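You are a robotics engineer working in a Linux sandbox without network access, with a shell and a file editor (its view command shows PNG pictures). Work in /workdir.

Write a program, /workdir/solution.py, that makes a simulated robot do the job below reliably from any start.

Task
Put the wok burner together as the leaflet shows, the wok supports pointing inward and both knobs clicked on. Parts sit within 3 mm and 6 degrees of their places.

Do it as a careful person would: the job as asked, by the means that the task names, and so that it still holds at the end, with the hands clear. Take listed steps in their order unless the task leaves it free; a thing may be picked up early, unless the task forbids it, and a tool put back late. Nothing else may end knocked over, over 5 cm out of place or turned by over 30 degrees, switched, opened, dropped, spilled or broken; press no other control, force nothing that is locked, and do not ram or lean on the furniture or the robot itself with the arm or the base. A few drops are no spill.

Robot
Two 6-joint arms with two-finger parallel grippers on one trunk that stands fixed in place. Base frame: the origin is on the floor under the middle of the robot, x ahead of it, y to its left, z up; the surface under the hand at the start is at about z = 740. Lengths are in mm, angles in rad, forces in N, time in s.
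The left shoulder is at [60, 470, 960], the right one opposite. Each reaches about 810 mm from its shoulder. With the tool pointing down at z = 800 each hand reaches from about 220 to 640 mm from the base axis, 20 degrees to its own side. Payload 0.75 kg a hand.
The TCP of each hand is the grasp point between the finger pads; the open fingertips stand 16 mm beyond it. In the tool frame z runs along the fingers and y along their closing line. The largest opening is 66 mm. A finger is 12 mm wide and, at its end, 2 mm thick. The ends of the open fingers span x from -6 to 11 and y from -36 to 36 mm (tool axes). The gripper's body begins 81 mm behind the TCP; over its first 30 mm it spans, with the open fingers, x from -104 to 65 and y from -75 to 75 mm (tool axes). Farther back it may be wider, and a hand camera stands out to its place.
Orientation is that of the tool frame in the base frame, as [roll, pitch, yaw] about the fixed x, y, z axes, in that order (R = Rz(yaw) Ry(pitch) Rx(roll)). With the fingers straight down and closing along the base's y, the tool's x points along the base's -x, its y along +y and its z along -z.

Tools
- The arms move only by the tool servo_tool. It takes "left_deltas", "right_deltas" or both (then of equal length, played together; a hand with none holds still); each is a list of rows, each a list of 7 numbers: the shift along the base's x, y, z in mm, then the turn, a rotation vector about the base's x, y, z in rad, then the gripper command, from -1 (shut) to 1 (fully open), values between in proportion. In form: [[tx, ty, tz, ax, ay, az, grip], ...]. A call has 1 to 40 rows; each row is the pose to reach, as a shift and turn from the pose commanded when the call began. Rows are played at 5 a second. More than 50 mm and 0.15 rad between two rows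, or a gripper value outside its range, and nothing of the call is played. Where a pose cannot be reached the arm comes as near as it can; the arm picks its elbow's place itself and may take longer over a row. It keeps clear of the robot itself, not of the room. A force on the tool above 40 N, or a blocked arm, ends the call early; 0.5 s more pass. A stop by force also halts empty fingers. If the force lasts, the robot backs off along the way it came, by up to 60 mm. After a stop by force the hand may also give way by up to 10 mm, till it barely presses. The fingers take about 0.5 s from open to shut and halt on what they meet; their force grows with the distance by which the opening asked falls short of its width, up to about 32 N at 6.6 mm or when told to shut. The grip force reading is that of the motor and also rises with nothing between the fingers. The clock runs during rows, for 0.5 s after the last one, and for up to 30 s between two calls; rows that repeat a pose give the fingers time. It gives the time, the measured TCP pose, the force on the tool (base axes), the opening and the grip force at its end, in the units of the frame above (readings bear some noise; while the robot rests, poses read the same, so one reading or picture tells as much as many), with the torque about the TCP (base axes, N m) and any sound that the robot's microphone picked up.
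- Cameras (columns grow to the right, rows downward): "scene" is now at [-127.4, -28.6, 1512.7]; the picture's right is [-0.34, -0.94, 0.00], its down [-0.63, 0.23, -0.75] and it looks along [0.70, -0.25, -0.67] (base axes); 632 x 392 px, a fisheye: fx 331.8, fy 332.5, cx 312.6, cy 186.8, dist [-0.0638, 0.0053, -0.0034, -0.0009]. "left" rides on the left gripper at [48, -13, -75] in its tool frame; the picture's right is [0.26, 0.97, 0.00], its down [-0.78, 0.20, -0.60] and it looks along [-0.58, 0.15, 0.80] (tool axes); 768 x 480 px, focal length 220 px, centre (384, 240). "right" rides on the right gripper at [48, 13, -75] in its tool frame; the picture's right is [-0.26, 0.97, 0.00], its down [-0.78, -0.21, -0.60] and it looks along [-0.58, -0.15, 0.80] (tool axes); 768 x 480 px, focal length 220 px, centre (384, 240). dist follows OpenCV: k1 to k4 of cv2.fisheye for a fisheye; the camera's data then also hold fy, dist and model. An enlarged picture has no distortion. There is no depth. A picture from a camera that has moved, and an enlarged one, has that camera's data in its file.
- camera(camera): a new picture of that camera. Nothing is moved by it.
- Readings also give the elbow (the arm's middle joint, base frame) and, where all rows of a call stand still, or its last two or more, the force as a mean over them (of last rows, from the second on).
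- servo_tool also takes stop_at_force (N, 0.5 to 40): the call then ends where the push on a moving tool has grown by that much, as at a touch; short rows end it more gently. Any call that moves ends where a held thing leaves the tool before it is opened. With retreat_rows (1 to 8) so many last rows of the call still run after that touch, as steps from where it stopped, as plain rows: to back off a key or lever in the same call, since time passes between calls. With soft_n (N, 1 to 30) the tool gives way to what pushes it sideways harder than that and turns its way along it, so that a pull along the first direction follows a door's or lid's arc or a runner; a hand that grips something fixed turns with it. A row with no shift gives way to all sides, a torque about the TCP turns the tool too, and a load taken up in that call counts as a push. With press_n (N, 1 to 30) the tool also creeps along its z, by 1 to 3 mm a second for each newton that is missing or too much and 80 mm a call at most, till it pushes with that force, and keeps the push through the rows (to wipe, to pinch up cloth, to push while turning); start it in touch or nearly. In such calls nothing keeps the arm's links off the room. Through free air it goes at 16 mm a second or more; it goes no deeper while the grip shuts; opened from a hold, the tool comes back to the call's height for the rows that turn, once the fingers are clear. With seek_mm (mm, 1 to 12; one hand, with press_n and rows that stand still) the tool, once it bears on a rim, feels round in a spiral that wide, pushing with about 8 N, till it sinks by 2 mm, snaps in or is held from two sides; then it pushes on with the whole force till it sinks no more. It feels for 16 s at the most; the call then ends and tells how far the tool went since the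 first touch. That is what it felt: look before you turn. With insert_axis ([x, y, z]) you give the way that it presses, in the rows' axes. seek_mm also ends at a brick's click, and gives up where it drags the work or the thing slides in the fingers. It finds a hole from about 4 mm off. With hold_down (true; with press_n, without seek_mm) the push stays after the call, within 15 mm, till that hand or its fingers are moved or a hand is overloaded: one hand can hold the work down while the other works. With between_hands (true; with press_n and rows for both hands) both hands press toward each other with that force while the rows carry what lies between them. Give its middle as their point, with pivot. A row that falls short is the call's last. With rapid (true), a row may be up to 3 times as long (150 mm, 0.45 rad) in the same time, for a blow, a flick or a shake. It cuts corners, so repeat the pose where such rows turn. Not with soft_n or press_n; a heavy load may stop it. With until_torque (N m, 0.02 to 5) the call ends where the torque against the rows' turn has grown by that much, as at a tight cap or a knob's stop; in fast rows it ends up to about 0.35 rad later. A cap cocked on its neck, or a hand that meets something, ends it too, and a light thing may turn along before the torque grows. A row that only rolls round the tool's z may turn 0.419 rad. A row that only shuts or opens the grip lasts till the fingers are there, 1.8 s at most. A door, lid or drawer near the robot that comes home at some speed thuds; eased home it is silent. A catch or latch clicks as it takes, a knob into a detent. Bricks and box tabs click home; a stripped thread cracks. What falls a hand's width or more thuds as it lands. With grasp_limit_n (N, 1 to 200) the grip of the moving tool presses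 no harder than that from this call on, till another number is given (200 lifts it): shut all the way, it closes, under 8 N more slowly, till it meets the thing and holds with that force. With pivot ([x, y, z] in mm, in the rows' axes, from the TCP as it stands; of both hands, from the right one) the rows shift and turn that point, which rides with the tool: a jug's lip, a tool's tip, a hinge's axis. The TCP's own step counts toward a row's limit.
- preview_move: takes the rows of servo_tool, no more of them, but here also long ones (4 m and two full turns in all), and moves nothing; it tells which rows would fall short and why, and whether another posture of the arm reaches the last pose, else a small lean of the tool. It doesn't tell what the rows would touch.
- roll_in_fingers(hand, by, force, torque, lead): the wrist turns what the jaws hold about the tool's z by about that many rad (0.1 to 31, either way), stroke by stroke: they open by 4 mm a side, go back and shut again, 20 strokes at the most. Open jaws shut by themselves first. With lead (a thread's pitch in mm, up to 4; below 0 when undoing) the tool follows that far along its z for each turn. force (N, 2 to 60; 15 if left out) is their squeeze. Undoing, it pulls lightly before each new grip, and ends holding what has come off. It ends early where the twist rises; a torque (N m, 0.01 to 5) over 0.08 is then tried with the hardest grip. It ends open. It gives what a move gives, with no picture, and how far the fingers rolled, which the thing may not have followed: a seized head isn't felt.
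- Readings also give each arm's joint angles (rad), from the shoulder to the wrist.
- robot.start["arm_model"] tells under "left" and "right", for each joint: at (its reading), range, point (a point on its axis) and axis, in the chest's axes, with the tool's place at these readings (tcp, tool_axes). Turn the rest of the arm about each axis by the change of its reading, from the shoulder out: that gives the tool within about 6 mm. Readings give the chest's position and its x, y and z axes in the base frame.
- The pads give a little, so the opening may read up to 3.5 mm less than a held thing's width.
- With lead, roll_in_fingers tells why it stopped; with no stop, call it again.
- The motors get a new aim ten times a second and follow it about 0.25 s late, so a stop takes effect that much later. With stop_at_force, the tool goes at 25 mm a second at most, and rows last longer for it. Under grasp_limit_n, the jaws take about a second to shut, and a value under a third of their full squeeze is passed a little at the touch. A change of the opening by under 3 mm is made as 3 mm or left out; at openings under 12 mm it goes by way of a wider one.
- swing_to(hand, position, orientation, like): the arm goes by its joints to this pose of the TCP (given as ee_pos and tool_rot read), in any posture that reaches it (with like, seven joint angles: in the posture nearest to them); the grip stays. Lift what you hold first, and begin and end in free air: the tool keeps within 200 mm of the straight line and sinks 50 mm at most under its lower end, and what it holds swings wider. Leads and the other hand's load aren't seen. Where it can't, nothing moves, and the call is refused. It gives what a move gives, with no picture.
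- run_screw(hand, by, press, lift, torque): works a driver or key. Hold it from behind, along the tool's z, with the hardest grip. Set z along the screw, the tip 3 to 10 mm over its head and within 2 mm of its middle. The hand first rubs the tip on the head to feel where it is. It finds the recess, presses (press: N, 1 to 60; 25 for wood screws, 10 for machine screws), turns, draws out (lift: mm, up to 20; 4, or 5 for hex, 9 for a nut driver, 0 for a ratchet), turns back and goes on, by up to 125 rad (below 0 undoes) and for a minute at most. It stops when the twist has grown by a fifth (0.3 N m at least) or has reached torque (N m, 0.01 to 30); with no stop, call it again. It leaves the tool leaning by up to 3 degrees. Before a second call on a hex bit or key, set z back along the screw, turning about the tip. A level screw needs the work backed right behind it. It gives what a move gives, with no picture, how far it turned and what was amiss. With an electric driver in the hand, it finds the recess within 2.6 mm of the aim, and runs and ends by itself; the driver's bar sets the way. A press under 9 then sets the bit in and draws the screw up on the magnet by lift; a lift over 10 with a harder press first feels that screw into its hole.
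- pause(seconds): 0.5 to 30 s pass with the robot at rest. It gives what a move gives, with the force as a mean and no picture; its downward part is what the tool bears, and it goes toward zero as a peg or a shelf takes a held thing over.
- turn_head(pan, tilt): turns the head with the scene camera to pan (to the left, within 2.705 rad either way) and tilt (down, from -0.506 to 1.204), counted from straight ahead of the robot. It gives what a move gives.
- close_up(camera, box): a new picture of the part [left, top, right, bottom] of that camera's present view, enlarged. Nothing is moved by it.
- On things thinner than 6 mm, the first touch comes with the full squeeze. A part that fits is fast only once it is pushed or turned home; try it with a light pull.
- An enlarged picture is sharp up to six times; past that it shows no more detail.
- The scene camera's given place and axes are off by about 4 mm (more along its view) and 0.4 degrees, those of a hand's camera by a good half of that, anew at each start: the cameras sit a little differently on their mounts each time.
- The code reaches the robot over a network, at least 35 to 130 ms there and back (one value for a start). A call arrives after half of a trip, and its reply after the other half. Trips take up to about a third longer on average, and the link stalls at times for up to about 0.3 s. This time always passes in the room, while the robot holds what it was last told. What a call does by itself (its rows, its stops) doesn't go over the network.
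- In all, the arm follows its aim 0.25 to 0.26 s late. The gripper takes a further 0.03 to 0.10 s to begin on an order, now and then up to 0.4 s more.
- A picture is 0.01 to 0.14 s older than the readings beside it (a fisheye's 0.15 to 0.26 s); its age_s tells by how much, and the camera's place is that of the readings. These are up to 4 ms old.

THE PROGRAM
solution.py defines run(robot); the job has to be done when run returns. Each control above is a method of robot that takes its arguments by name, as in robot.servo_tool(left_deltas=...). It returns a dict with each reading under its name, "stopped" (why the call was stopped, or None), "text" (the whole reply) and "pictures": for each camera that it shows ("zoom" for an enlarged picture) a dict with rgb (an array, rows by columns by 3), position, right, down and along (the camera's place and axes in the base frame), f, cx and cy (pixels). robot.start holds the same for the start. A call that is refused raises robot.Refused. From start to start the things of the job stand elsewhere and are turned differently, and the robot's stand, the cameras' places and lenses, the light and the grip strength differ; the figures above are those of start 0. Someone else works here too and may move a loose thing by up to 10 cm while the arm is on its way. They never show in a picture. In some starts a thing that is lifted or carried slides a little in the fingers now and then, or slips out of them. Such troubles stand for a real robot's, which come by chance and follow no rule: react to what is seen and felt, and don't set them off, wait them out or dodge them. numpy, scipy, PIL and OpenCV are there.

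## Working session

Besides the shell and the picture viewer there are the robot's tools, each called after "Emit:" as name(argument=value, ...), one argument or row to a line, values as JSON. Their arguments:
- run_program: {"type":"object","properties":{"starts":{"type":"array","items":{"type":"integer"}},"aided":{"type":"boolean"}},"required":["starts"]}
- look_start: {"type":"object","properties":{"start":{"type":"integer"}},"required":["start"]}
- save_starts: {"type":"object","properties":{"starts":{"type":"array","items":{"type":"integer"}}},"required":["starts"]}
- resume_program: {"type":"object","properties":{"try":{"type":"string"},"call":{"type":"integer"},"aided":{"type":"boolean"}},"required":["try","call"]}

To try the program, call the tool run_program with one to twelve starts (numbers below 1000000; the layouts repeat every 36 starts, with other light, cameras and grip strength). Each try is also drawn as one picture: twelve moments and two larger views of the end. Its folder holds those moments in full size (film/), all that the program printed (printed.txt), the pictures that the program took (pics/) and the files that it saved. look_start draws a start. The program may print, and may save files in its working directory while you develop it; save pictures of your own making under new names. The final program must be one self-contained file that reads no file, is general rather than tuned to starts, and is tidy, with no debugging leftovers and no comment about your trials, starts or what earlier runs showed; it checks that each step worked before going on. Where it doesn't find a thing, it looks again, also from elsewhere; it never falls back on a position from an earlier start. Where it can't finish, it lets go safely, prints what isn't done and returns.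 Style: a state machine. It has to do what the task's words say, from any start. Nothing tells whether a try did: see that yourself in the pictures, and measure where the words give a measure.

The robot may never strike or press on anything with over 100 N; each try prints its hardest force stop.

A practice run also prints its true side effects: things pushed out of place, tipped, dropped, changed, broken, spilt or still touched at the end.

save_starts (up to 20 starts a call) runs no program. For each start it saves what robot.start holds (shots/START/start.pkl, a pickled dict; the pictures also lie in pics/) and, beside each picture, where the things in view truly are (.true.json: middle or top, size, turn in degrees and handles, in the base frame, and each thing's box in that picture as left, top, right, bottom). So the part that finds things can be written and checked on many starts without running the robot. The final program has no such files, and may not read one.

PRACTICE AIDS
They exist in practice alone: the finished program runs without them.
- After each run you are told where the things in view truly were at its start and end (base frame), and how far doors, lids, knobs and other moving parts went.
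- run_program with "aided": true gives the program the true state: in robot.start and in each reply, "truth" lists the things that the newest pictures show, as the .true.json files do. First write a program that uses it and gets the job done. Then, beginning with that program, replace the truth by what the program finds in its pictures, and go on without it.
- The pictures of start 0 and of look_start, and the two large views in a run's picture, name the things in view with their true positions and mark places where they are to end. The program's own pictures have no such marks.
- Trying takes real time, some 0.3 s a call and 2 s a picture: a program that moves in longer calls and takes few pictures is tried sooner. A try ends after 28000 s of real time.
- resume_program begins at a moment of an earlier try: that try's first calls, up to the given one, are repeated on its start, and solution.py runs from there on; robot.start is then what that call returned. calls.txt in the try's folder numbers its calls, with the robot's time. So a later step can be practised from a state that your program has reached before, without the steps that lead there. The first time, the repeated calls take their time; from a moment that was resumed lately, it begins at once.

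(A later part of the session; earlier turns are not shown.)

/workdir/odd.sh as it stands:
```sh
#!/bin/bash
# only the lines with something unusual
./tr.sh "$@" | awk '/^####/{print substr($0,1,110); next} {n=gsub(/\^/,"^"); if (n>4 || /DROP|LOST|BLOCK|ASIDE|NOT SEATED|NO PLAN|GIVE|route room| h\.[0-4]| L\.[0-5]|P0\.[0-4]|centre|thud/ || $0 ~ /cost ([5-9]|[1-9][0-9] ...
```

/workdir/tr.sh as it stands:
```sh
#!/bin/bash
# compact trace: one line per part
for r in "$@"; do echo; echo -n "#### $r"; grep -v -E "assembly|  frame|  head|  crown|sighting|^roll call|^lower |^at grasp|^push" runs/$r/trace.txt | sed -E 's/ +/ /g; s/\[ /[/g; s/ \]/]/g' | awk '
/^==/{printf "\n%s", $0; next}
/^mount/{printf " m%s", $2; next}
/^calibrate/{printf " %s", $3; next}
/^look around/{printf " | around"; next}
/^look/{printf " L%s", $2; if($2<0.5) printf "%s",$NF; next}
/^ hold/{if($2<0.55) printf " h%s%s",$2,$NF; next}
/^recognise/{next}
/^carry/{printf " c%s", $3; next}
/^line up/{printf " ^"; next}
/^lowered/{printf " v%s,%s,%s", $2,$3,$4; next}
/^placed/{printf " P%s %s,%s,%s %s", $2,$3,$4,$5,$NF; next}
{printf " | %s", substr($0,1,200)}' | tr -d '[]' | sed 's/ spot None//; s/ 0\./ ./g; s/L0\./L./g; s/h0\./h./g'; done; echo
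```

Emit:
run_program(
  starts=[50,46,49,53,54,55],
)

```text
start 50: the program ran to its end; ended at 748 s after 521 calls; force stops 0; side effects: none; picture: runs/031_start50/film.png
truly, at the start (base frame, mm): enamel drip pan middle [347.0, -259.0, 749.0], turned -99.0 degrees; burner head middle [314.0, 213.0, 767.0], turned -82.0 degrees; small flame cap middle [233.0, -111.0, 752.0], turned 168.0 degrees; small flame cap middle [232.0, -512.0, 752.0], turned 66.0 degrees; small flame cap middle [223.0, -181.0, 752.0], turned -80.0 degrees; small flame cap middle [451.0, -510.0, 752.0], turned -158.0 degrees; small flame cap middle [242.0, -454.0, 752.0], turned -64.0 degrees; large flame cap middle [340.0, -515.0, 752.0], turned -121.0 degrees; wind ring middle [501.0, 231.0, 770.0], turned -4.0 degrees; wok support middle [549.0, -421.0, 757.0], turned -20.0 degrees; wok support middle [261.0, -404.0, 757.0], turned -179.0 degrees; wok support middle [499.0, 395.0, 757.0], turned -66.0 degrees; wok support middle [258.0, 324.0, 757.0], turned -17.0 degrees; red valve knob middle [346.0, 321.0, 751.0], turned -20.0 degrees; black valve knob middle [321.0, 390.0, 751.0], turned -104.0 degrees; burner frame middle [390.0, -45.0, 785.0], turned -90.0 degrees
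truly, at the end (base frame, mm): enamel drip pan middle [406.0, -44.0, 773.0], turned -116.0 degrees; burner head middle [406.0, -46.0, 794.0], turned -33.0 degrees; small flame cap middle [367.0, -21.0, 818.0], turned 70.0 degrees; small flame cap middle [446.0, -25.0, 818.0], turned 40.0 degrees; small flame cap middle [364.0, -67.0, 818.0], turned 63.0 degrees; small flame cap middle [408.0, 0.0, 818.0], turned 157.0 degrees; small flame cap middle [444.0, -71.0, 818.0], turned -91.0 degrees; small flame cap middle [403.0, -91.0, 818.0], turned 77.0 degrees; large flame cap middle [405.0, -45.0, 818.0], turned 6.0 degrees; wind ring middle [407.0, -45.0, 794.0], turned -49.0 degrees; wok support middle [333.0, -117.0, 827.0], turned -135.0 degrees; wok support middle [479.0, -118.0, 827.0], turned -45.0 degrees; wok support middle [334.0, 28.0, 827.0], turned 135.0 degrees; wok support middle [479.0, 28.0, 827.0], turned 45.0 degrees; red valve knob middle [282.0, -11.0, 782.0], turned -143.0 degrees; black valve knob middle [282.0, -79.0, 782.0], turned -39.0 degrees
truly, parts that move: lid side flap turns from 101 (shut) to 0 (open) degrees: -0 at the start, -0 to -0 on the way, -0 at the end

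start 46: the program ran to its end; ended at 793 s after 543 calls; force stops 0; side effects: none; picture: runs/031_start46/film.png
truly, at the start (base frame, mm): enamel drip pan middle [529.0, -313.0, 749.0], turned -88.0 degrees; burner head middle [355.0, 107.0, 767.0], turned -90.0 degrees; small flame cap middle [352.0, -262.0, 752.0], turned 95.0 degrees; small flame cap middle [386.0, -313.0, 752.0], turned -81.0 degrees; small flame cap middle [557.0, -495.0, 752.0], turned -24.0 degrees; small flame cap middle [342.0, -441.0, 752.0], turned 99.0 degrees; small flame cap middle [263.0, -297.0, 752.0], turned -62.0 degrees; large flame cap middle [714.0, -442.0, 752.0], turned -151.0 degrees; wind ring middle [541.0, 119.0, 770.0], turned -91.0 degrees; wok support middle [442.0, -490.0, 757.0], turned -56.0 degrees; wok support middle [544.0, -557.0, 757.0], turned -7.0 degrees; wok support middle [545.0, 401.0, 757.0], turned 23.0 degrees; wok support middle [487.0, 291.0, 757.0], turned -7.0 degrees; red valve knob middle [386.0, 329.0, 751.0], turned -113.0 degrees; black valve knob middle [265.0, 15.0, 751.0], turned -92.0 degrees; burner frame middle [440.0, -95.0, 785.0], turned -90.0 degrees
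truly, at the end (base frame, mm): enamel drip pan middle [456.0, -94.0, 773.0], turned -77.0 degrees; burner head middle [456.0, -95.0, 794.0], turned -89.0 degrees; small flame cap middle [496.0, -71.0, 818.0], turned 30.0 degrees; small flame cap middle [416.0, -72.0, 818.0], turned -105.0 degrees; small flame cap middle [496.0, -117.0, 818.0], turned 87.0 degrees; small flame cap middle [456.0, -140.0, 818.0], turned 144.0 degrees; small flame cap middle [417.0, -118.0, 818.0], turned -141.0 degrees; small flame cap middle [456.0, -49.0, 818.0], turned -170.0 degrees; large flame cap middle [456.0, -94.0, 818.0], turned -91.0 degrees; wind ring middle [455.0, -94.0, 794.0], turned -157.0 degrees; wok support middle [529.0, -22.0, 827.0], turned 45.0 degrees; wok support middle [529.0, -168.0, 827.0], turned -45.0 degrees; wok support middle [383.0, -23.0, 827.0], turned 135.0 degrees; wok support middle [383.0, -168.0, 827.0], turned -135.0 degrees; red valve knob middle [332.0, -61.0, 782.0], turned -44.0 degrees; black valve knob middle [332.0, -129.0, 782.0], turned 32.0 degrees
truly, parts that move: lid side flap turns from 101 (shut) to 0 (open) degrees: -0 at the start, -0 to -0 on the way, -0 at the end

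start 49: the program ran to its end; ended at 884 s after 603 calls; force stops 0; side effects: none; picture: runs/031_start49/film.png
truly, at the start (base frame, mm): enamel drip pan middle [641.0, -319.0, 749.0], turned -104.0 degrees; burner head middle [480.0, 120.0, 767.0], turned -81.0 degrees; small flame cap middle [496.0, -307.0, 752.0], turned 115.0 degrees; small flame cap middle [422.0, -411.0, 752.0], turned 37.0 degrees; small flame cap middle [482.0, -550.0, 752.0], turned -163.0 degrees; small flame cap middle [530.0, -455.0, 752.0], turned -141.0 degrees; small flame cap middle [406.0, -339.0, 752.0], turned -67.0 degrees; small flame cap middle [389.0, -530.0, 752.0], turned 156.0 degrees; large flame cap middle [417.0, -273.0, 752.0], turned 90.0 degrees; wind ring middle [649.0, 122.0, 770.0], turned -176.0 degrees; wok support middle [606.0, -496.0, 757.0], turned -26.0 degrees; wok support middle [735.0, -556.0, 757.0], turned 88.0 degrees; wok support middle [452.0, 356.0, 757.0], turned -111.0 degrees; wok support middle [367.0, 114.0, 757.0], turned 96.0 degrees; red valve knob middle [590.0, 363.0, 751.0], turned -31.0 degrees; black valve knob middle [475.0, 235.0, 751.0], turned -102.0 degrees
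truly, at the end (base frame, mm): enamel drip pan middle [557.0, -95.0, 773.0], turned -85.0 degrees; burner head middle [555.0, -95.0, 794.0], turned -149.0 degrees; small flame cap middle [595.0, -72.0, 818.0], turned 65.0 degrees; small flame cap middle [555.0, -141.0, 818.0], turned 23.0 degrees; small flame cap middle [555.0, -49.0, 818.0], turned -158.0 degrees; small flame cap middle [595.0, -117.0, 818.0], turned 164.0 degrees; small flame cap middle [515.0, -72.0, 818.0], turned -137.0 degrees; small flame cap middle [516.0, -119.0, 818.0], turned 132.0 degrees; large flame cap middle [555.0, -95.0, 818.0], turned 40.0 degrees; wind ring middle [557.0, -95.0, 794.0], turned 169.0 degrees; wok support middle [628.0, -168.0, 827.0], turned -45.0 degrees; wok support middle [629.0, -22.0, 827.0], turned 45.0 degrees; wok support middle [483.0, -167.0, 827.0], turned -135.0 degrees; wok support middle [483.0, -23.0, 827.0], turned 135.0 degrees; red valve knob middle [432.0, -61.0, 782.0], turned -15.0 degrees; black valve knob middle [432.0, -129.0, 782.0], turned -42.0 degrees

start 53: the program ran to its end; ended at 843 s after 588 calls; force stops 0; side effects: none; picture: runs/031_start53/film.png
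truly, at the start (base frame, mm): enamel drip pan middle [483.0, -382.0, 749.0], turned -90.0 degrees; burner head middle [280.0, 92.0, 767.0], turned -94.0 degrees; small flame cap middle [291.0, -4.0, 752.0], turned -87.0 degrees; small flame cap middle [356.0, -618.0, 752.0], turned -124.0 degrees; small flame cap middle [351.0, -551.0, 752.0], turned -69.0 degrees; small flame cap middle [432.0, -495.0, 752.0], turned 56.0 degrees; small flame cap middle [501.0, -538.0, 752.0], turned 106.0 degrees; small flame cap middle [355.0, -317.0, 752.0], turned -69.0 degrees; wind ring middle [474.0, 108.0, 770.0], turned 90.0 degrees; wok support middle [232.0, -503.0, 757.0], turned 128.0 degrees; wok support middle [334.0, -414.0, 757.0], turned -90.0 degrees; wok support middle [666.0, 267.0, 757.0], turned 137.0 degrees; wok support middle [477.0, 321.0, 757.0], turned 173.0 degrees; red valve knob middle [278.0, 230.0, 751.0], turned 139.0 degrees; black valve knob middle [260.0, 320.0, 751.0], turned 36.0 degrees; burner frame middle [390.0, -145.0, 785.0], turned -90.0 degrees
truly, at the end (base frame, mm): enamel drip pan middle [407.0, -145.0, 773.0], turned -33.0 degrees; burner head middle [406.0, -145.0, 794.0], turned -91.0 degrees; small flame cap middle [446.0, -124.0, 818.0], turned -119.0 degrees; small flame cap middle [366.0, -167.0, 818.0], turned -77.0 degrees; small flame cap middle [408.0, -99.0, 818.0], turned -10.0 degrees; small flame cap middle [445.0, -169.0, 818.0], turned 59.0 degrees; small flame cap middle [367.0, -121.0, 818.0], turned 94.0 degrees; small flame cap middle [405.0, -191.0, 818.0], turned -42.0 degrees; large flame cap middle [406.0, -145.0, 818.0], turned 57.0 degrees; wind ring middle [406.0, -145.0, 794.0], turned 33.0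 degrees; wok support middle [333.0, -218.0, 827.0], turned -135.0 degrees; wok support middle [479.0, -72.0, 827.0], turned 45.0 degrees; wok support middle [334.0, -72.0, 827.0], turned 135.0 degrees; wok support middle [479.0, -218.0, 827.0], turned -45.0 degrees; red valve knob middle [282.0, -111.0, 782.0], turned -136.0 degrees; black valve knob middle [282.0, -179.0, 782.0], turned -32.0 degrees

start 54: the program ran to its end; ended at 939 s after 675 calls; force stops 0; side effects: none; picture: runs/031_start54/film.png
truly, at the start (base frame, mm): enamel drip pan middle [501.0, -368.0, 749.0], turned -87.0 degrees; burner head middle [302.0, 129.0, 767.0], turned -159.0 degrees; small flame cap middle [280.0, -298.0, 752.0], turned -50.0 degrees; small flame cap middle [262.0, -447.0, 752.0], turned -175.0 degrees; small flame cap middle [276.0, -539.0, 752.0], turned 157.0 degrees; small flame cap middle [230.0, -507.0, 752.0], turned -180.0 degrees; small flame cap middle [577.0, -104.0, 752.0], turned 45.0 degrees; small flame cap middle [334.0, -492.0, 752.0], turned -18.0 degrees; large flame cap middle [422.0, -594.0, 752.0], turned 71.0 degrees; wind ring middle [504.0, 65.0, 770.0], turned -89.0 degrees; wok support middle [254.0, -625.0, 757.0], turned 63.0 degrees; wok support middle [632.0, -496.0, 757.0], turned -156.0 degrees; wok support middle [606.0, 218.0, 757.0], turned 84.0 degrees; wok support middle [440.0, 322.0, 757.0], turned 41.0 degrees; red valve knob middle [319.0, 232.0, 751.0], turned 74.0 degrees; black valve knob middle [260.0, 283.0, 751.0], turned -65.0 degrees
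truly, at the end (base frame, mm): enamel drip pan middle [406.0, -146.0, 773.0], turned -46.0 degrees; burner head middle [406.0, -145.0, 794.0], turned 151.0 degrees; small flame cap middle [407.0, -190.0, 818.0], turned -33.0 degrees; small flame cap middle [445.0, -121.0, 818.0], turned -123.0 degrees; small flame cap middle [366.0, -168.0, 819.0], turned -134.0 degrees; small flame cap middle [405.0, -99.0, 818.0], turned -98.0 degrees; small flame cap middle [446.0, -166.0, 818.0], turned 116.0 degrees; small flame cap middle [365.0, -122.0, 819.0], turned -12.0 degrees; large flame cap middle [406.0, -144.0, 818.0], turned 118.0 degrees; wind ring middle [406.0, -143.0, 794.0], turned -132.0 degrees; wok support middle [334.0, -218.0, 827.0], turned -135.0 degrees; wok support middle [479.0, -72.0, 827.0], turned 45.0 degrees; wok support middle [333.0, -73.0, 827.0], turned 135.0 degrees; wok support middle [478.0, -217.0, 827.0], turned -45.0 degrees; red valve knob middle [282.0, -111.0, 782.0], turned 164.0 degrees; black valve knob middle [282.0, -179.0, 782.0], turned -92.0 degrees

start 55: the program ran to its end; ended at 784 s after 544 calls; force stops 0; side effects: none; picture: runs/031_start55/film.png
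truly, at the start (base frame, mm): enamel drip pan middle [491.0, -255.0, 749.0], turned -89.0 degrees; burner head middle [300.0, 176.0, 767.0], turned 16.0 degrees; small flame cap middle [219.0, -383.0, 752.0], turned 170.0 degrees; small flame cap middle [356.0, -250.0, 752.0], turned 100.0 degrees; small flame cap middle [565.0, -396.0, 752.0], turned 68.0 degrees; small flame cap middle [218.0, 45.0, 752.0], turned -16.0 degrees; small flame cap middle [554.0, -23.0, 752.0], turned -136.0 degrees; small flame cap middle [443.0, -372.0, 752.0], turned 168.0 degrees; large flame cap middle [243.0, -209.0, 752.0], turned 149.0 degrees; wind ring middle [491.0, 192.0, 770.0], turned -99.0 degrees; wok support middle [326.0, -401.0, 757.0], turned 177.0 degrees; wok support middle [385.0, -498.0, 757.0], turned 115.0 degrees; wok support middle [568.0, 349.0, 757.0], turned -50.0 degrees; wok support middle [375.0, 403.0, 757.0], turned -111.0 degrees; red valve knob middle [306.0, 398.0, 751.0], turned 40.0 degrees; black valve knob middle [279.0, 325.0, 751.0], turned -63.0 degrees
truly, at the end (base frame, mm): enamel drip pan middle [406.0, -46.0, 773.0], turned -67.0 degrees; burner head middle [406.0, -46.0, 794.0], turned 89.0 degrees; small flame cap middle [406.0, -92.0, 818.0], turned -84.0 degrees; small flame cap middle [446.0, -69.0, 818.0], turned -176.0 degrees; small flame cap middle [366.0, -22.0, 819.0], turned -178.0 degrees; small flame cap middle [406.0, 0.0, 818.0], turned 103.0 degrees; small flame cap middle [366.0, -68.0, 819.0], turned 162.0 degrees; small flame cap middle [446.0, -23.0, 818.0], turned -82.0 degrees; large flame cap middle [406.0, -46.0, 818.0], turned 49.0 degrees; wind ring middle [406.0, -45.0, 794.0], turned -148.0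 degrees; wok support middle [334.0, -118.0, 827.0], turned -135.0 degrees; wok support middle [479.0, -118.0, 827.0], turned -45.0 degrees; wok support middle [333.0, 28.0, 827.0], turned 135.0 degrees; wok support middle [479.0, 28.0, 827.0], turned 45.0 degrees; red valve knob middle [282.0, -11.0, 782.0], turned -105.0 degrees; black valve knob middle [282.0, -79.0, 782.0], turned 152.0 degrees
```

```bash
cd /workdir && W=600 ./odd.sh 031_start50 031_start46 031_start49 031_start53 031_start54 031_start55; for s in 50 46 49 53 54 55; do grep -E "^mount|twists" runs/031_start$s/trace.txt; done
```

```text
#### 031_start50 | frame .90 408.8 -34.2 .21 | leaflet .39 212.3 -106.2 3.50 #1 m0.99 .82 .92 m0.93 .84 .72
== small cap right 246. -444.1 seat 3 lean 20.00 cost 2.26 L.98 L.97 c0.14 ^ ^ ^ ^ ^ ^ v1.,1.6,0.5 P1.00 .4,0.,0.4 #88
#### 031_start46 | frame .91 453.9 -95. -0.37 | leaflet .54 250.1 18.4 -2.46 #1 m0.90 .85 .90 m0.94 .91 .89
== wind ring left 540.3 118.6 seat 0 lean 25.00 cost 3.46 L.86 L.86 c0.64 ^ ^ v1.2,-0.1,0. | centre -0.6 .2 1.1 -0.00 P0.87 -1.2,0.2,0.2 #94
== black knob right 263.7 16.5 seat 0 lean 5.00 cost .72 L.69 L.54 h.47#143 c0.30 ^ ^ v0.2,0.3,3. P0.74 -0.1,0.8,0.3 #148 | !! heard: snap | twists 543.6 -185.5 94. -45.3 544.7 -5.4 89.8 44.3 363.4 -184.2 91.1 -135.6 364. -4.6 92.6 135. #149
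#### 031_start49 | frame .87 549.8 -94.2 -0.15 | leaflet .62 253.7 43. -8.54 #1 m0.98 .85 .83 m0.98 .90 .90
== wind ring left 641.9 122.2 seat None spot 482.3 106. lean 35.00 cost 14.74 L.74 L.87 | set down 1. 2.5 -0.6
== wind ring right 482.3 106. seat None spot 581.1 -354.3 lean 60.00 cost 11.03 L.83 L.87 | BLOCKED descend not round the part
== wind ring right 485.3 104. seat None spot 581.1 -354.3 lean 55.00 cost 12.05 L.79 L.89 | set down 3.2 -0.1 .8
== wok support right 726. -529.3 seat None spot 469.4 -254. lean 45.00 cost 15.98 L.98 L.99 | set down -0.5 -1.7 -0.
== wok support right 469.4 -254. seat 0 lean 55.00 cost 7.76 L.89 L.85 c2.38 ^ ^ v1.,-0.2,-0.4 P1.00 .8,-0.2,-0.5 #145
== black knob left 469.3 235.3 seat 0 lean 40.00 cost 3.40 L.75 L.53 h.53#156 c0.75 ^ ^ ^ ^ v-0.5,-0.6,4.6 P0.57 .3,0.7,0.4 #163 | !! heard: snap | twists 640.6 -4. 83.5 44.8 639.3 -184.4 88.9 -44.7 459.6 -183.1 84.9 -135.4 459.9 -4.9 85. 134.9 #164
#### 031_start53 | frame .92 402.1 -147.5 -0.35 | leaflet .67 209.8 94.3 -1.82 #1 m0.99 .86 .89 m0.99 .89 .85 
== wind ring left 472.5 104.8 seat None spot 295.4 53.2 lean 10.00 cost 2.00 L.53 L.50 h.27#87 h.51#88 | set down 6.4 -2.8 10.1
== wok support right 329.1 -441.5 seat 0 lean 15.00 cost 1.67 L.00#97 | LOST
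== wok support right 211.9 -486.3 seat 2 lean 20.00 cost 6.42 L.95 L.94 c0.06 ^ ^ ^ v-0.1,0.2,1. P0.76 -0.2,0.1,0.9 #138
#### 031_start54 | frame .92 407.5 -142.7 .38 | leaflet .80 253.3 -68.4 -0.93 #1 m0.99 .83 .87 m0.96 .92 .87
== small cap right 340.3 -493.5 seat 3 lean 5.00 cost .54 L.74 L.76 c0.08 h.44#50 ^ h.47#51 ^ h.49#52 ^ h.48#53 ^ v0.,0.1,0.4 | true up 1.63 1.65 | true up 1.65 -0.09 P0.73 .2,-0.3,-0. #57
== small cap right 284.1 -298.6 seat 5 lean 5.00 cost .52 L.75 L.73 c0.01 h.47#62 ^ h.53#63 ^ v0.,0.1,0.3 P0.70 .1,0.4,0. #65
== small cap right 282.1 -541.5 seat 4 lean 10.00 cost 1.12 L.87 L.74 c0.50 | !! stopped in row 5 (right hand): the held thing left the tool | BLOCKED carry stopped in row 5 (right hand): the held thing left the tool | DROP OUT gap .00 | LOST
== small cap right 311.5 -473.5 seat None spot 457. -353.1 lean 145.00 cost 17.70 L.98 L.99 | set down .5 -1.8 -1.
== small cap right 457. -353.1 seat None spot 457.2 -340. lean 55.00 cost 8.46 L.95 L.78 | set down -0.7 -0.8 -1.1
== small cap right 450.8 -342.4 seat 4 lean .00 cost .63 L.79 L.76 c0.50 h.51#84 ^ h.44#85 ^ v-0.,-0.4,0.4 P0.70 .1,-0.5,0.2 #87
== wind ring right 338.2 56.9 seat 0 lean 10.00 cost .01 L.72 L.82 c0.00 ^ ^ v-0.9,1.3,0.6 | centre -1. 1.4 .6 .00 | centre -0.6 1.9 .2 -0.00 | centre 1.4 1.8 .1 -0.00 | centre -0.2 2. .4 .00 P0.94 -1.1,1.3,0.6 #119
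== red knob left 318. 234.2 seat 0 lean 10.00 cost 3.65 L.87 L.81 c3.50 ^ ^ ^ ^ ^ ^ v0.9,0.2,2.6 P0.85 .9,0.3,1.9 #168 | !! heard: snap
== black knob left 258.1 284. seat None spot 286.2 56.5 lean 10.00 cost 2.77 L.00#169 | LOST #170
== black knob left 307.9 228.5 seat None spot 286.2 56.5 lean 5.00 cost 3.47 L.63 L.62 h.46#175 h.47#176 | set down .6 -1.2 .6
== black knob right 286.2 56.5 seat 0 lean 5.00 cost .17 L.79 L.66 c0.14 ^ h.50#182 ^ h.54#183 v-0.4,-0.1,1.5 P0.47 .6,-0.1,0.3 #184 | !! heard: snap | twists 318.8 -233.4 95. -135. 496.8 -52.1 90.6 45.2 316.9 -53.8 94. 135.8 498.4 -232.1 92.8 -44.4 #185
#### 031_start55 | frame .91 407.8 -43.1 -0.24 | leaflet .68 244.8 32.7 -4.77 #1 m0.99 .81 .91 m0.97 .95 .88
== drip pan right 491.5 -253.3 seat 0 lean 21.56 cost .13 L.00#9 | LOST
== red knob left 311.4 401.5 seat 0 lean 5.00 cost .63 L.80 L.82 c0.32 ^ ^ ^ v-0.,0.2,11.4 ^ ^ ^ ^ v0.1,3.6,13. ^ ^ h.54#144 v-1.1,-1.3,3.9 P0.77 -0.8,-1.,0.4 #145 | !! heard: snap
== black knob left 283.8 328.1 seat 0 lean 10.00 cost 1.31 L.64 L.59 c0.63 ^ h.51#151 ^ h.48#152 ^ h.50#153 v0.2,0.1,3.8 P0.51 -0.2,-0.,0.7 #154 | !! heard: snap | twists 497.6 -133.4 89.9 -45.4 317.8 -133.2 87.5 -135.8 318.4 47.5 94.3 134.9 498.3 46.9 89.4 44.7 #155
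mount 0.99
mount 0.93
twists [ 499.3 -123.8   90.7  -44.4  319.  -124.2   91.2 -135.   319.    55.3   95.5  135.3  499.    56.1   88.9   45.3] #145
mount 0.90
mount 0.94
twists [ 543.6 -185.5   94.   -45.3  544.7   -5.4   89.8   44.3  363.4 -184.2   91.1 -135.6  364.    -4.6   92.6  135. ] #149
mount 0.98
mount 0.98
twists [ 640.6   -4.    83.5   44.8  639.3 -184.4   88.9  -44.7  459.6 -183.1   84.9 -135.4  459.9   -4.9   85.   134.9] #164
mount 0.99
mount 0.99
twists [ 493.   -57.5   88.8   44.4  311.9 -236.8   92.6 -135.9  312.9  -57.3   95.2  134.6  491.7 -238.2   91.4  -45.4] #159
mount 0.99
mount 0.96
twists [ 318.8 -233.4   95.  -135.   496.8  -52.1   90.6   45.2  316.9  -53.8   94.   135.8  498.4 -232.1   92.8  -44.4] #185
mount 0.99
mount 0.97
twists [ 497.6 -133.4   89.9  -45.4  317.8 -133.2   87.5 -135.8  318.4   47.5   94.3  134.9  498.3   46.9   89.4   44.7] #155
```

```bash
cd /workdir && grep -E "^==|  head|true up|^placed|crown|lowered" runs/031_start50/trace.txt | cut -c1-150 | sed -n 1,110p
```

```text
== drip pan right [ 351.8 -248.8] seat 0 spot None lean 21.56 cost 0.25
lowered [0.1 0.  2.1] tilt 0.97
placed 0.90 [0.1 0.8 0.5] [-0.2 -0.  -0. ] #16
== burner head left [318.3 225.1] seat 0 spot None lean 25.00 cost 2.09
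lowered [-0.2 -0.7  0.4] tilt 0.13
placed 0.95 [ 0.2 -0.5  0.4] [-0.1  0.1  0.7] #24
== large cap right [ 344.8 -505.1] seat 0 spot None lean 5.00 cost 0.59
  head [ 0.4  0.6 28.3] [ 0.4 -0.1 90.7]
  head [ 0.4  0.2 28.5] [ 0.   0.  90.7]
  head [ 0.4  0.2 28.4] [-0.1 -0.  90.6]
  head [ 0.4  0.3 28.3] [-0.1 -0.  90.6]
  head [ 0.1 -0.  28.2] [-0.   0.  90.6]
lowered [ 0.4 -0.2  0.1] tilt 0.21
  head [ 0.   0.1 28.1] [ 0.4 -0.2 90.7]
  head [ 0.1 -0.1 28.2] [ 0.1  0.  90.7]
placed 0.75 [ 0.3 -0.1  0.3] [-0.   0.2 -0. ] #33
== small cap right [ 456.1 -499.6] seat 4 spot None lean 15.00 cost 0.54
  head [-0.1 -0.4 28.3] [ 0.3 -0.2 90.8]
  head [ 0.2 -0.5 28.3] [-0.  -0.1 90.7]
  head [ 0.3 -0.5 28.3] [-0.1 -0.  90.7]
  head [ 0.1 -0.5 28.4] [-0.1 -0.1 90.7]
lowered [-0.2  0.2  1.4] tilt 0.37
  head [ 0.  -0.5 28.4] [ 0.  -0.1 90.7]
  head [ 0.  -0.3 28.5] [-0.1 -0.1 90.6]
placed 0.73 [-0.2  0.2  0.1] [0.1 0.1 0. ] #41
== small cap right [ 237.1 -100.7] seat 5 spot None lean 15.00 cost 1.44
  head [ 0.2 -0.4 28.5] [ 0.  -0.1 90.7]
  head [ 0.1 -0.4 28.5] [ 0.1 -0.1 90.7]
  head [ 0.1 -0.4 28.6] [ 0.  -0.2 90.7]
  head [ 0.1 -0.5 28.6] [ 0.  -0.1 90.7]
  head [-0.1 -0.6 28.5] [ 0.  -0.1 91.4]
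lowered [ 0.2  0.  -0.2] tilt 0.26
  head [-0.  -0.6 28.5] [ 0.  -0.1 91.4]
  head [-0.2 -0.7 28.6] [ 0.2 -0.1 91.6]
placed 0.73 [ 0.1  0.1 -0.1] [ 0.3 -0.1  0. ] #50
== small cap right [ 227.2 -171.5] seat 0 spot None lean 20.00 cost 1.46
  head [ 0.2 -0.7 28.5] [-0.  -0.3 91.3]
  head [-0.1 -0.7 28.5] [ 0.  -0.2 91.2]
  head [ 0.  -0.7 28.4] [-0.  -0.1 91.2]
  head [-0.1 -0.6 28.4] [ 0.1  0.  91.8]
lowered [ 0.2  0.  -0.1] tilt 0.13
  head [-0.  -0.5 28.4] [ 0.2 -0.1 91. ]
true up -1.53 -0.78
  head [ 0.1 -0.3 28.4] [ 0.  -0.2 90.9]
  head [ 0.  -0.4 28.4] [-0.1 -0.3 90.8]
placed 0.78 [0.  0.4 0. ] [-0.3 -0.2 -0. ] #59
== small cap right [ 222.5 -248.9] seat 1 spot None lean 15.00 cost 1.86
  head [ 0.7 -0.5 28.5] [-0.2 -0.5 90.9]
  head [ 0.1 -0.4 28.5] [-0.1 -0.3 90.9]
  head [ 0.  -0.4 28.5] [-0.1 -0.2 90.9]
  head [-0.  -0.6 28.4] [-0.2 -0.1 91.5]
lowered [ 0.1 -0.5  0.5] tilt 0.34
  head [-0.  -0.2 28.4] [-0.1 -0.  89.7]
true up -1.76 0.04
  head [ 0.4 -0.3 28.3] [-0.3 -0.5 89.3]
  head [ 0.1 -0.2 28.4] [-0.  -0.2 89.3]
placed 0.73 [0.5 0.2 0.4] [ 0.1 -0.1  0. ] #68
== small cap right [ 235.9 -502.4] seat 2 spot None lean 20.00 cost 1.74
  head [ 0.1  0.2 28.3] [-0.  -0.6 89.4]
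  head [-0.1  0.1 28.3] [ 0.  -0.2 89.3]
  head [ 0.  -0.  28.3] [ 0.  -0.  89.3]
  head [-0.3  0.  28.2] [ 0.1 -0.  89.3]
lowered [-0.3 -0.2  0.3] tilt 0.23
  head [-0.1  0.  28.2] [ 0.  -0.2 89.3]
  head [-0.2  0.  28.2] [ 0.3 -0.1 89.3]
placed 0.95 [-0.1 -0.3  0.3] [-0.7 -0.9  0. ] #76
== small cap right [ 246.  -444.1] seat 3 spot None lean 20.00 cost 2.26
  head [-0.2  0.4 28.2] [ 0.3 -0.2 89.2]
  head [-0.5  1.1 28.3] [ 0.2 -0.  89.3]
  head [-0.7  1.4 28.3] [ 0.1  0.  89.5]
  head [-0.8  1.4 28.3] [ 0.2  0.2 89.5]
  head [-0.9  1.5 28.4] [ 0.2  0.2 89.6]
  head [-0.9  1.5 28.4] [ 0.2  0.1 89.6]
  head [-0.9  1.5 28.4] [ 0.2  0.  89.6]
  head [-0.9  0.8 28.3] [ 0.3  0.  89.5]
lowered [1.  1.6 0.5] tilt 0.69
  head [-0.6  0.2 28.2] [ 0.4 -0.  87.3]
  head [-0.5 -0.1 28.3] [ 0.4  0.1 87.1]
placed 1.00 [0.4 0.  0.4] [-0.3 -0.  -0. ] #88
== wind ring left [505.9 243.9] seat 0 spot None lean 10.00 cost 0.03
  crown 0.76 [ 0.  -0.2 -0. ]
  crown 0.78 [ 0.1 -1.1 -0.1]
  crown 0.81 [ 0.1 -1.1  0. ]
  crown 0.85 [ 0.1 -0.7 -0. ]
lowered [ 0.5  0.7 -0. ] tilt 0.11
  crown 0.77 [-0.2 -0.1 -0. ]
  crown 0.78 [-0.  -0.3 -0. ]
placed 0.90 [ 0.4  0.8 -0.1] [-0.2  0.   0. ] #96
== wok support left [285.2 329.6] seat 0 spot None lean 20.00 cost 2.04
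lowered [ 0.2  0.4 -0.9] tilt 0.24
placed 0.85 [ 0.3 -0.3 -0.8] [-0.2 -0.   0.2] #104
== wok support right [ 577.2 -418.6] seat 2 spot None lean 5.00 cost 1.64
lowered [-0.1 -0.3 -0.4] tilt 0.14
placed 0.86 [-0.1 -0.3 -0.5] [ 0.2 -0.1  0. ] #112
== wok support right [ 240.4 -394.5] seat 3 spot None lean 20.00 cost 2.35
lowered [ 1.  -0.2  2.9] tilt 0.46
placed 0.83 [0.1 0.1 1.3] [-0.3 -0.2  0.3] #120
== wok support left [515.7 387.8] seat 1 spot None lean 5.00 cost 1.27
lowered [-0.2 -0.2  0.2] tilt 0.25
placed 0.83 [-0.4 -0.2 -0. ] [-0.1 -0.3 -0.1] #128
== red knob left [350.8 334. ] seat 0 spot None lean 5.00 cost 0.86
lowered [-0.4  0.3  2.1] tilt 0.23
placed 0.73 [-0.2 -0.2  0.8] [-0.4 -0.5  0. ] #136
== black knob left [325.4 404. ] seat 0 spot None lean 15.00 cost 2.30
lowered [ 0.1 -0.3  1.1] tilt 0.21
placed 0.57 [0.4 0.2 0.9] [-0.3 -0.4  0. ] #144
```

```bash
cd /workdir; cat src/d_parts.py
```

```text
# ---------------------------------------------------------------- the parts (mm, z up from their feet)

POST, PEG_FOOT, RAIL_TOP = 90.0, 71.5, 25.0
STEM_X, STEM_Y, KNOB_FOOT = -124.0, 34.0, 33.5
PIN_CIRCLE, PIN_FOOT = 46.0, 38.9
PLATFORM_FRONT, PLATFORM_TOP = 183.0, 101.0


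def frame_shape():
    s = Shape(3.0)
    for k in range(4):
        side = upright(0, 0, 0, k * math.pi / 2)
        corner = side @ upright(POST, POST, 0, math.pi / 4)
        s.box((-10.75, 10.75), (-10.75, 10.75), (1.2, 71.3), BLUE, corner, bevel=1.0)
        s.box((-5.95, 5.95), (-5.95, 5.95), (70, 90), BLUE, corner)
        s.box((84.1, 95.9), (-88, 88), (14, 24.8), BLUE, side)
        s.box((87.5, 93.5), (-6, 6), (24, 34), BLUE, side, drawn=False)
    s.box((-112, 88), (-6.5, 6.5), (13.9, 24.3), BLUE)
    s.box((-6.2, 6.2), (-88, 88), (13.9, 24.3), BLUE)
    s.turned([(8.9, 24), (8.9, 55.3), (6.9, 57.3), (0, 57.3)], BRASS)
    s.box((-137.8, -110.3), (-54.8, 54.8), (0, 31.3), BRASS, bevel=1.8)
    for y in (-STEM_Y, STEM_Y):
        s.turned([(3.5, 31), (3.5, 46.2), (2.5, 47.2), (0, 47.2)], STEEL, STEM_X, y)
    return s


def finger_shape(gap, grown=0.0):
    s = Shape(2.0)
    g = grown
    for side in (-1, 1):
        def at(rows):
            return [(x, side * (gap / 2 + y), z) for x, y, z in rows]
        tip = [(x, y, 16 + g) for x in (-1.5 - g, 8.4 + g) for y in (0, 1.2 + g)]
        neck = [(x, y, -45) for x in (-21.2 - g, 22 + g) for y in (4.75, 22.7 + g)]
        bulge = [(21 + (10 + g) * math.cos(a), y, -54 + (10 + g) * math.sin(a))
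                 for a in np.arange(8) * math.pi / 4 for y in (4, 24)]
        s.block(at(tip + neck), BLACK)
        s.block(at(bulge + [(-22, 4, -45), (-26, 4, -60), (-26, 24, -60)]), BLACK, drawn=False)
        s.block(at(itertools.product((-24, 24), (4, 26), (-58, -85))), BLACK, drawn=False)
    return s


def cap_shape(radius):
    return Shape(1.5).turned([(0, 0), (radius - 0.1, 0), (radius - 0.1, 17.8), (radius + 2, 17.8), (radius + 2, 23.4),
                              (radius + 0.5, 24.9), (0, 24.9)], BRASS)


def knob_shape(paint):
    return Shape(1.5).turned([(0, 0), (15.7, 0), (15.7, 20.1), (13.8, 22), (0, 22)], paint)


def support_shape():
    """The arm points along -x."""
    s = Shape(1.5).turned([(0, 0), (15, 0), (15, 32.5), (13.5, 34), (0, 34)], BLACK)
    corners = (-12, 20.2), (-12, 33.9), (-64, 27.6), (-64, 21.2)
    return s.block([(x, y, z) for y in (-4.25, 4.25) for x, z in corners], BLACK)


def head_shape():
    s = Shape(2.0).turned([(0, 0), (16, 0), (16, 38), (0, 38)], BLACK)
    s.turned([(8, 38), (8, 53.4), (6.5, 54.9), (0, 54.9)], STEEL)
    for k in range(6):
        spoke = upright(0, 0, 0, k * math.pi / 3)
        x, y, _ = apply(spoke, (PIN_CIRCLE, 0, 0))
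        s.box((10, 40), (-5.6, 5.6), (27.7, 37.6), BLACK, spoke)
        s.turned([(0, 28.8), (11, 28.8), (11, 38), (0, 38)], BLACK, x, y)
        s.turned([(6, 38), (6, 53.4), (4.5, 54.9), (0, 54.9)], STEEL, x, y)
    return s


def pan_shape():
    return Shape(3.0, True).turned([(9.7, 0), (72, 0), (78, 18), (74.9, 18), (69, 2.9), (9.7, 2.9), (9.7, 0)], WHITE)


def ring_shape():
    return Shape(3.0, True).turned([(84.5, 0), (87, 0), (87, 60), (84.5, 60), (84.5, 0)], GREY)


def leaflet_shape():
    """An A3 board that leans back, seen from the middle of its foot."""
    s = Shape(8.0, True).box((0, 4), (-210, 210), (0, 297), WHITE, pose(turn=rot((0, 23 * DEG, 0))))
    return s.box((20, 130), (-200, 200), (0, 40), WHITE, drawn=False)


def surroundings_shape():
    """What to keep clear of round the worktop, seen from the frame: the wall, the side table and its load."""
    s = Shape().box((460, 520), (-700, 700), (0, 600), WHITE, drawn=False)
    s.box((10, 460), (-800, -538), (0, 128), WHITE, drawn=False)
    return s.box((110, 460), (-800, -620), (0, 350), WHITE, drawn=False)


def platform_shape():
    """The robot's own platform and the feet of its arms, seen from the base axis at the worktop's height."""
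    s = Shape().box((0, PLATFORM_FRONT), (-700, 700), (0, PLATFORM_TOP), BLACK, drawn=False)
    for y in (-470, 470):
        s.turned([(85, 0), (85, 145), (63, 145), (63, 185), (48, 185), (48, 290), (0, 290)], BLACK, 60, y)
    return s


@dataclasses.dataclass(eq=False)
class Kind:
    name: str
    shape: Shape
    count: int = 1
    height: float = 0.0
    radius: float = 0.0       # of the circle that it takes up on the table
    turns: int = 0            # how often it looks the same in a full turn; 0 if round
    entry: float = 0.0        # how high above its seat it meets what takes it
    weight: float = 0.0       # N
    width: float = 0.0        # between the fingers
    holds: tuple = ()         # ways to grip it: at what height, and how far beyond the TCP
    wall: float = 0.0         # the radius of the wall that is gripped, if it is not taken across its middle
    slant: float = 0.0        # of that wall
    tumbles: tuple = ()       # how it may come to lie after a fall: degrees about x, then about y
    axes: tuple = (0, 180)    # the headings (degrees) at which it is then gripped

    def yaws(self, step):
        period = 2 * math.pi / self.turns if self.turns else step
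        return np.arange(round(period / step)) * step

    def heights(self, T):
        """Its lowest and its highest point at a pose."""
        z = apply(T, self.shape.edges[:, :3])[:, 2]
        return z.min(), z.max()

    def rests(self):
        """The poses in which it can lie on a level surface, with its middle over the origin. The first is upright."""
        turns = Rotation.from_euler("xy", [(0, 0), *self.tumbles], degrees=True).as_matrix()
        poses = [pose(turn=R) @ pose(-UP * self.height / 2) for R in turns]
        return [shifted(T, -UP * self.heights(T)[0]) for T in poses]


FRAME = Kind("frame", frame_shape(), height=90, radius=145, turns=1)
LEAFLET = Kind("leaflet", leaflet_shape(), height=275, radius=250, turns=1)
SURROUNDINGS = Kind("surroundings", surroundings_shape(), radius=800)
PLATFORM = Kind("platform", platform_shape(), radius=800)
PAN = Kind("drip pan", pan_shape(), 1, 18, 78, 0, 32.3, 1.0, 3, ((13, 9.5),), wall=74.5, slant=21 * DEG)
HEAD = Kind("burner head", head_shape(), 1, 55, 57, 6, 29.3, 1.8, 16, ((51, 9.5),), tumbles=((39.6, 0),), axes=(90, 270))
LARGE_CAP = Kind("large cap", cap_shape(15), 1, 25, 17, 0, 16, 0.5, 34, ((20, 4), (21, 11)), tumbles=((0, 83), (0, 180)))
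SMALL_CAP = Kind("small cap", cap_shape(11), 6, 25, 13, 0, 16, 0.3, 26, ((20, 4), (21, 11)), tumbles=((0, 83), (0, 180)))
RING = Kind("wind ring", ring_shape(), 1, 60, 87, 0, 10, 1.5, 2.5, ((49, 4),), wall=85.7)
SUPPORT = Kind("wok support", support_shape(), 4, 34, 65, 1, 18, 0.7, 30, ((24, 4), (28, 11)),
               tumbles=((0, -23), (90, -10), (-90, -10), (180, 0)), axes=(0, 180, 80, 100, 260, 280))
RED_KNOB, BLACK_KNOB = (Kind(name, knob_shape(paint), 1, 22, 16, 0, 14, 0.1, 31, ((12, 7.5), (16, 11)), tumbles=((0, 90),))
                        for name, paint in (("red knob", RED), ("black knob", BLACK)))
CAPS, KNOBS = (LARGE_CAP, SMALL_CAP), (RED_KNOB, BLACK_KNOB)
SNUG = (SUPPORT, *KNOBS)
STEPS = (PAN, HEAD, LARGE_CAP, SMALL_CAP, RING, SUPPORT, RED_KNOB, BLACK_KNOB)    # in the leaflet's order


class Thing:
    def __init__(self, kind, T):
        self.kind, self.pose = kind, T
        self.seat = None                  # the number of its seat, once it is in place
        self.drawn = None, None           # its heights as last drawn into a relief

    @property
    def middle(self):
        return apply(self.pose, UP * self.kind.height / 2)

    @property
    def stands(self):
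        return self.pose[2, 2] > 0.98

    @property
    def body(self):
        return self.kind.shape, self.pose

    def bounds(self, margin):
        """Points round it, to aim a camera by."""
        radius, angles = self.kind.radius + margin, np.arange(8) * math.pi / 4
        return apply(self.pose, [(radius * math.cos(a), radius * math.sin(a), z)
                                 for a in angles for z in (-margin / 2, self.kind.height + margin / 2)])
```

```bash
cd /workdir && awk '/^== small cap right \[ 246/{p=1} p&&/^== wind/{exit} p' runs/031_start50/trace.txt | cut -c1-200
```

```text
== small cap right [ 246.  -444.1] seat 3 spot None lean 20.00 cost 2.26
recognise 0.99 0.99 [0. 0. 1.] 0.00
look 0.98 [0.2 0.3 0. ] [-1.  -0.9 44.3] [ 3.1 -1.3 -5.6 -4.4 17.1 30.8] [ 5.2 10.6 -0.6] #77
look 0.97 [-0.  0. -0.] [-1.  -0.2 15.9] [ 3.1 -1.1 -5.9 -4.2 17.6 30.7] [ 5.3 10.4 -0.6] #78
at grasp [-0.8  0.2  0.3]
  hold 0.95 gap 24.60 [ 0.4 -0.4  0.3] [-0.3 -0.1  0. ] #79
carry cost 0.14
  frame 0.80
  head [-0.2  0.4 28.2] [ 0.3 -0.2 89.2]
  assembly 0.54 [ 1.5 -2.  -4.2  1.6 12.1 25.7] [ 6.   9.9 -0.4] #80
  frame 0.67
  head [-0.5  1.1 28.3] [ 0.2 -0.  89.3]
  assembly 0.99 [ 1.9 -2.3 -4.3  2.1 10.6 25.6] [ 5.9 10.2 -0.5]
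  hold 0.95 gap 24.40 [-0.1 -0.  -1.5] [ 0.   0.3 -0. ] #81
line up [-0.4  0.8 31.3] tilt 0.34 turn 0.00
  frame 0.61
  head [-0.7  1.4 28.3] [ 0.1  0.  89.5]
  assembly 0.90 [ 2.4 -2.7 -4.6  2.   9.3 23.8] [ 5.9 10.2 -0.5]
  hold 0.95 gap 24.40 [-0.  -0.2 -0.2] [-0.3  0.   0. ] #82
line up [-0.1 -3.3 22.1] tilt 1.48 turn 0.00
  frame 0.58
  head [-0.8  1.4 28.3] [ 0.2  0.2 89.5]
  assembly 0.81 [ 2.6 -3.  -4.6  1.4  8.7 23.9] [ 5.9 10.1 -0.4]
  hold 0.98 gap 24.40 [-0.1 -0.2 -0.1] [-0.5  0.1  0. ] #83
line up [ 0.3  2.3 19.6] tilt 0.56 turn 0.00
  frame 0.59
  head [-0.9  1.5 28.4] [ 0.2  0.2 89.6]
  assembly 0.83 [ 2.9 -2.9 -4.5  1.1  8.3 23.4] [ 5.7  9.8 -0.5]
  hold 0.96 gap 24.40 [-0.  -0.1 -0. ] [-0.2  0.1 -0. ] #84
line up [ 0.7  2.  18.7] tilt 0.38 turn 0.00
  frame 0.59
  head [-0.9  1.5 28.4] [ 0.2  0.1 89.6]
  assembly 0.85 [ 3.  -2.9 -4.6  0.9  7.8 23.7] [ 5.5  9.8 -0.7]
  hold 0.97 gap 24.40 [-0.1 -0.1 -0. ] [-0.2  0.2 -0. ] #85
line up [ 0.7  2.1 18.5] tilt 0.14 turn 0.00
  frame 0.57
  head [-0.9  1.5 28.4] [ 0.2  0.  89.6]
  assembly 0.82 [ 3.1 -2.9 -4.6  0.6  7.7 23.7] [ 5.5  9.7 -0.7]
  hold 0.96 gap 24.40 [-0.  -0.1 -0. ] [-0.1  0.1 -0. ] #86
line up [ 0.8  2.2 19.9] tilt 0.27 turn 0.00
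lower 9 [ 0.2 -0.7  9.5]
lower 2.53 [0.9 0.  2.2]
lower -3.00 [0.8 0.  0.2]
  frame 0.55
  head [-0.9  0.8 28.3] [ 0.3  0.  89.5]
  assembly 0.57 [ 2.5 -2.5 -3.8 -0.   8.4 25.4] [ 5.4  9.1 -0.5]
  hold 0.98 gap 24.40 [-0.1  0.3  0.1] [ 0.5  0.3 -0. ] #87
lowered [1.  1.6 0.5] tilt 0.69
  frame 0.82
  head [-0.6  0.2 28.2] [ 0.4 -0.  87.3]
  assembly 0.57 [ 1.8 -1.9 -3.6  1.7 10.  26.1] [6.1 9.8 0.1]
  frame 0.00
  head [-0.5 -0.1 28.3] [ 0.4  0.1 87.1]
  assembly 0.76 [ 2.  -1.9 -3.6  2.1  9.7 26.1] [ 6. 10. -0.]
placed 1.00 [0.4 0.  0.4] [-0.3 -0.  -0. ] #88
roll call [54.5 66.2 41.4 76.6 44.  45.8 56.9 95.1]
```

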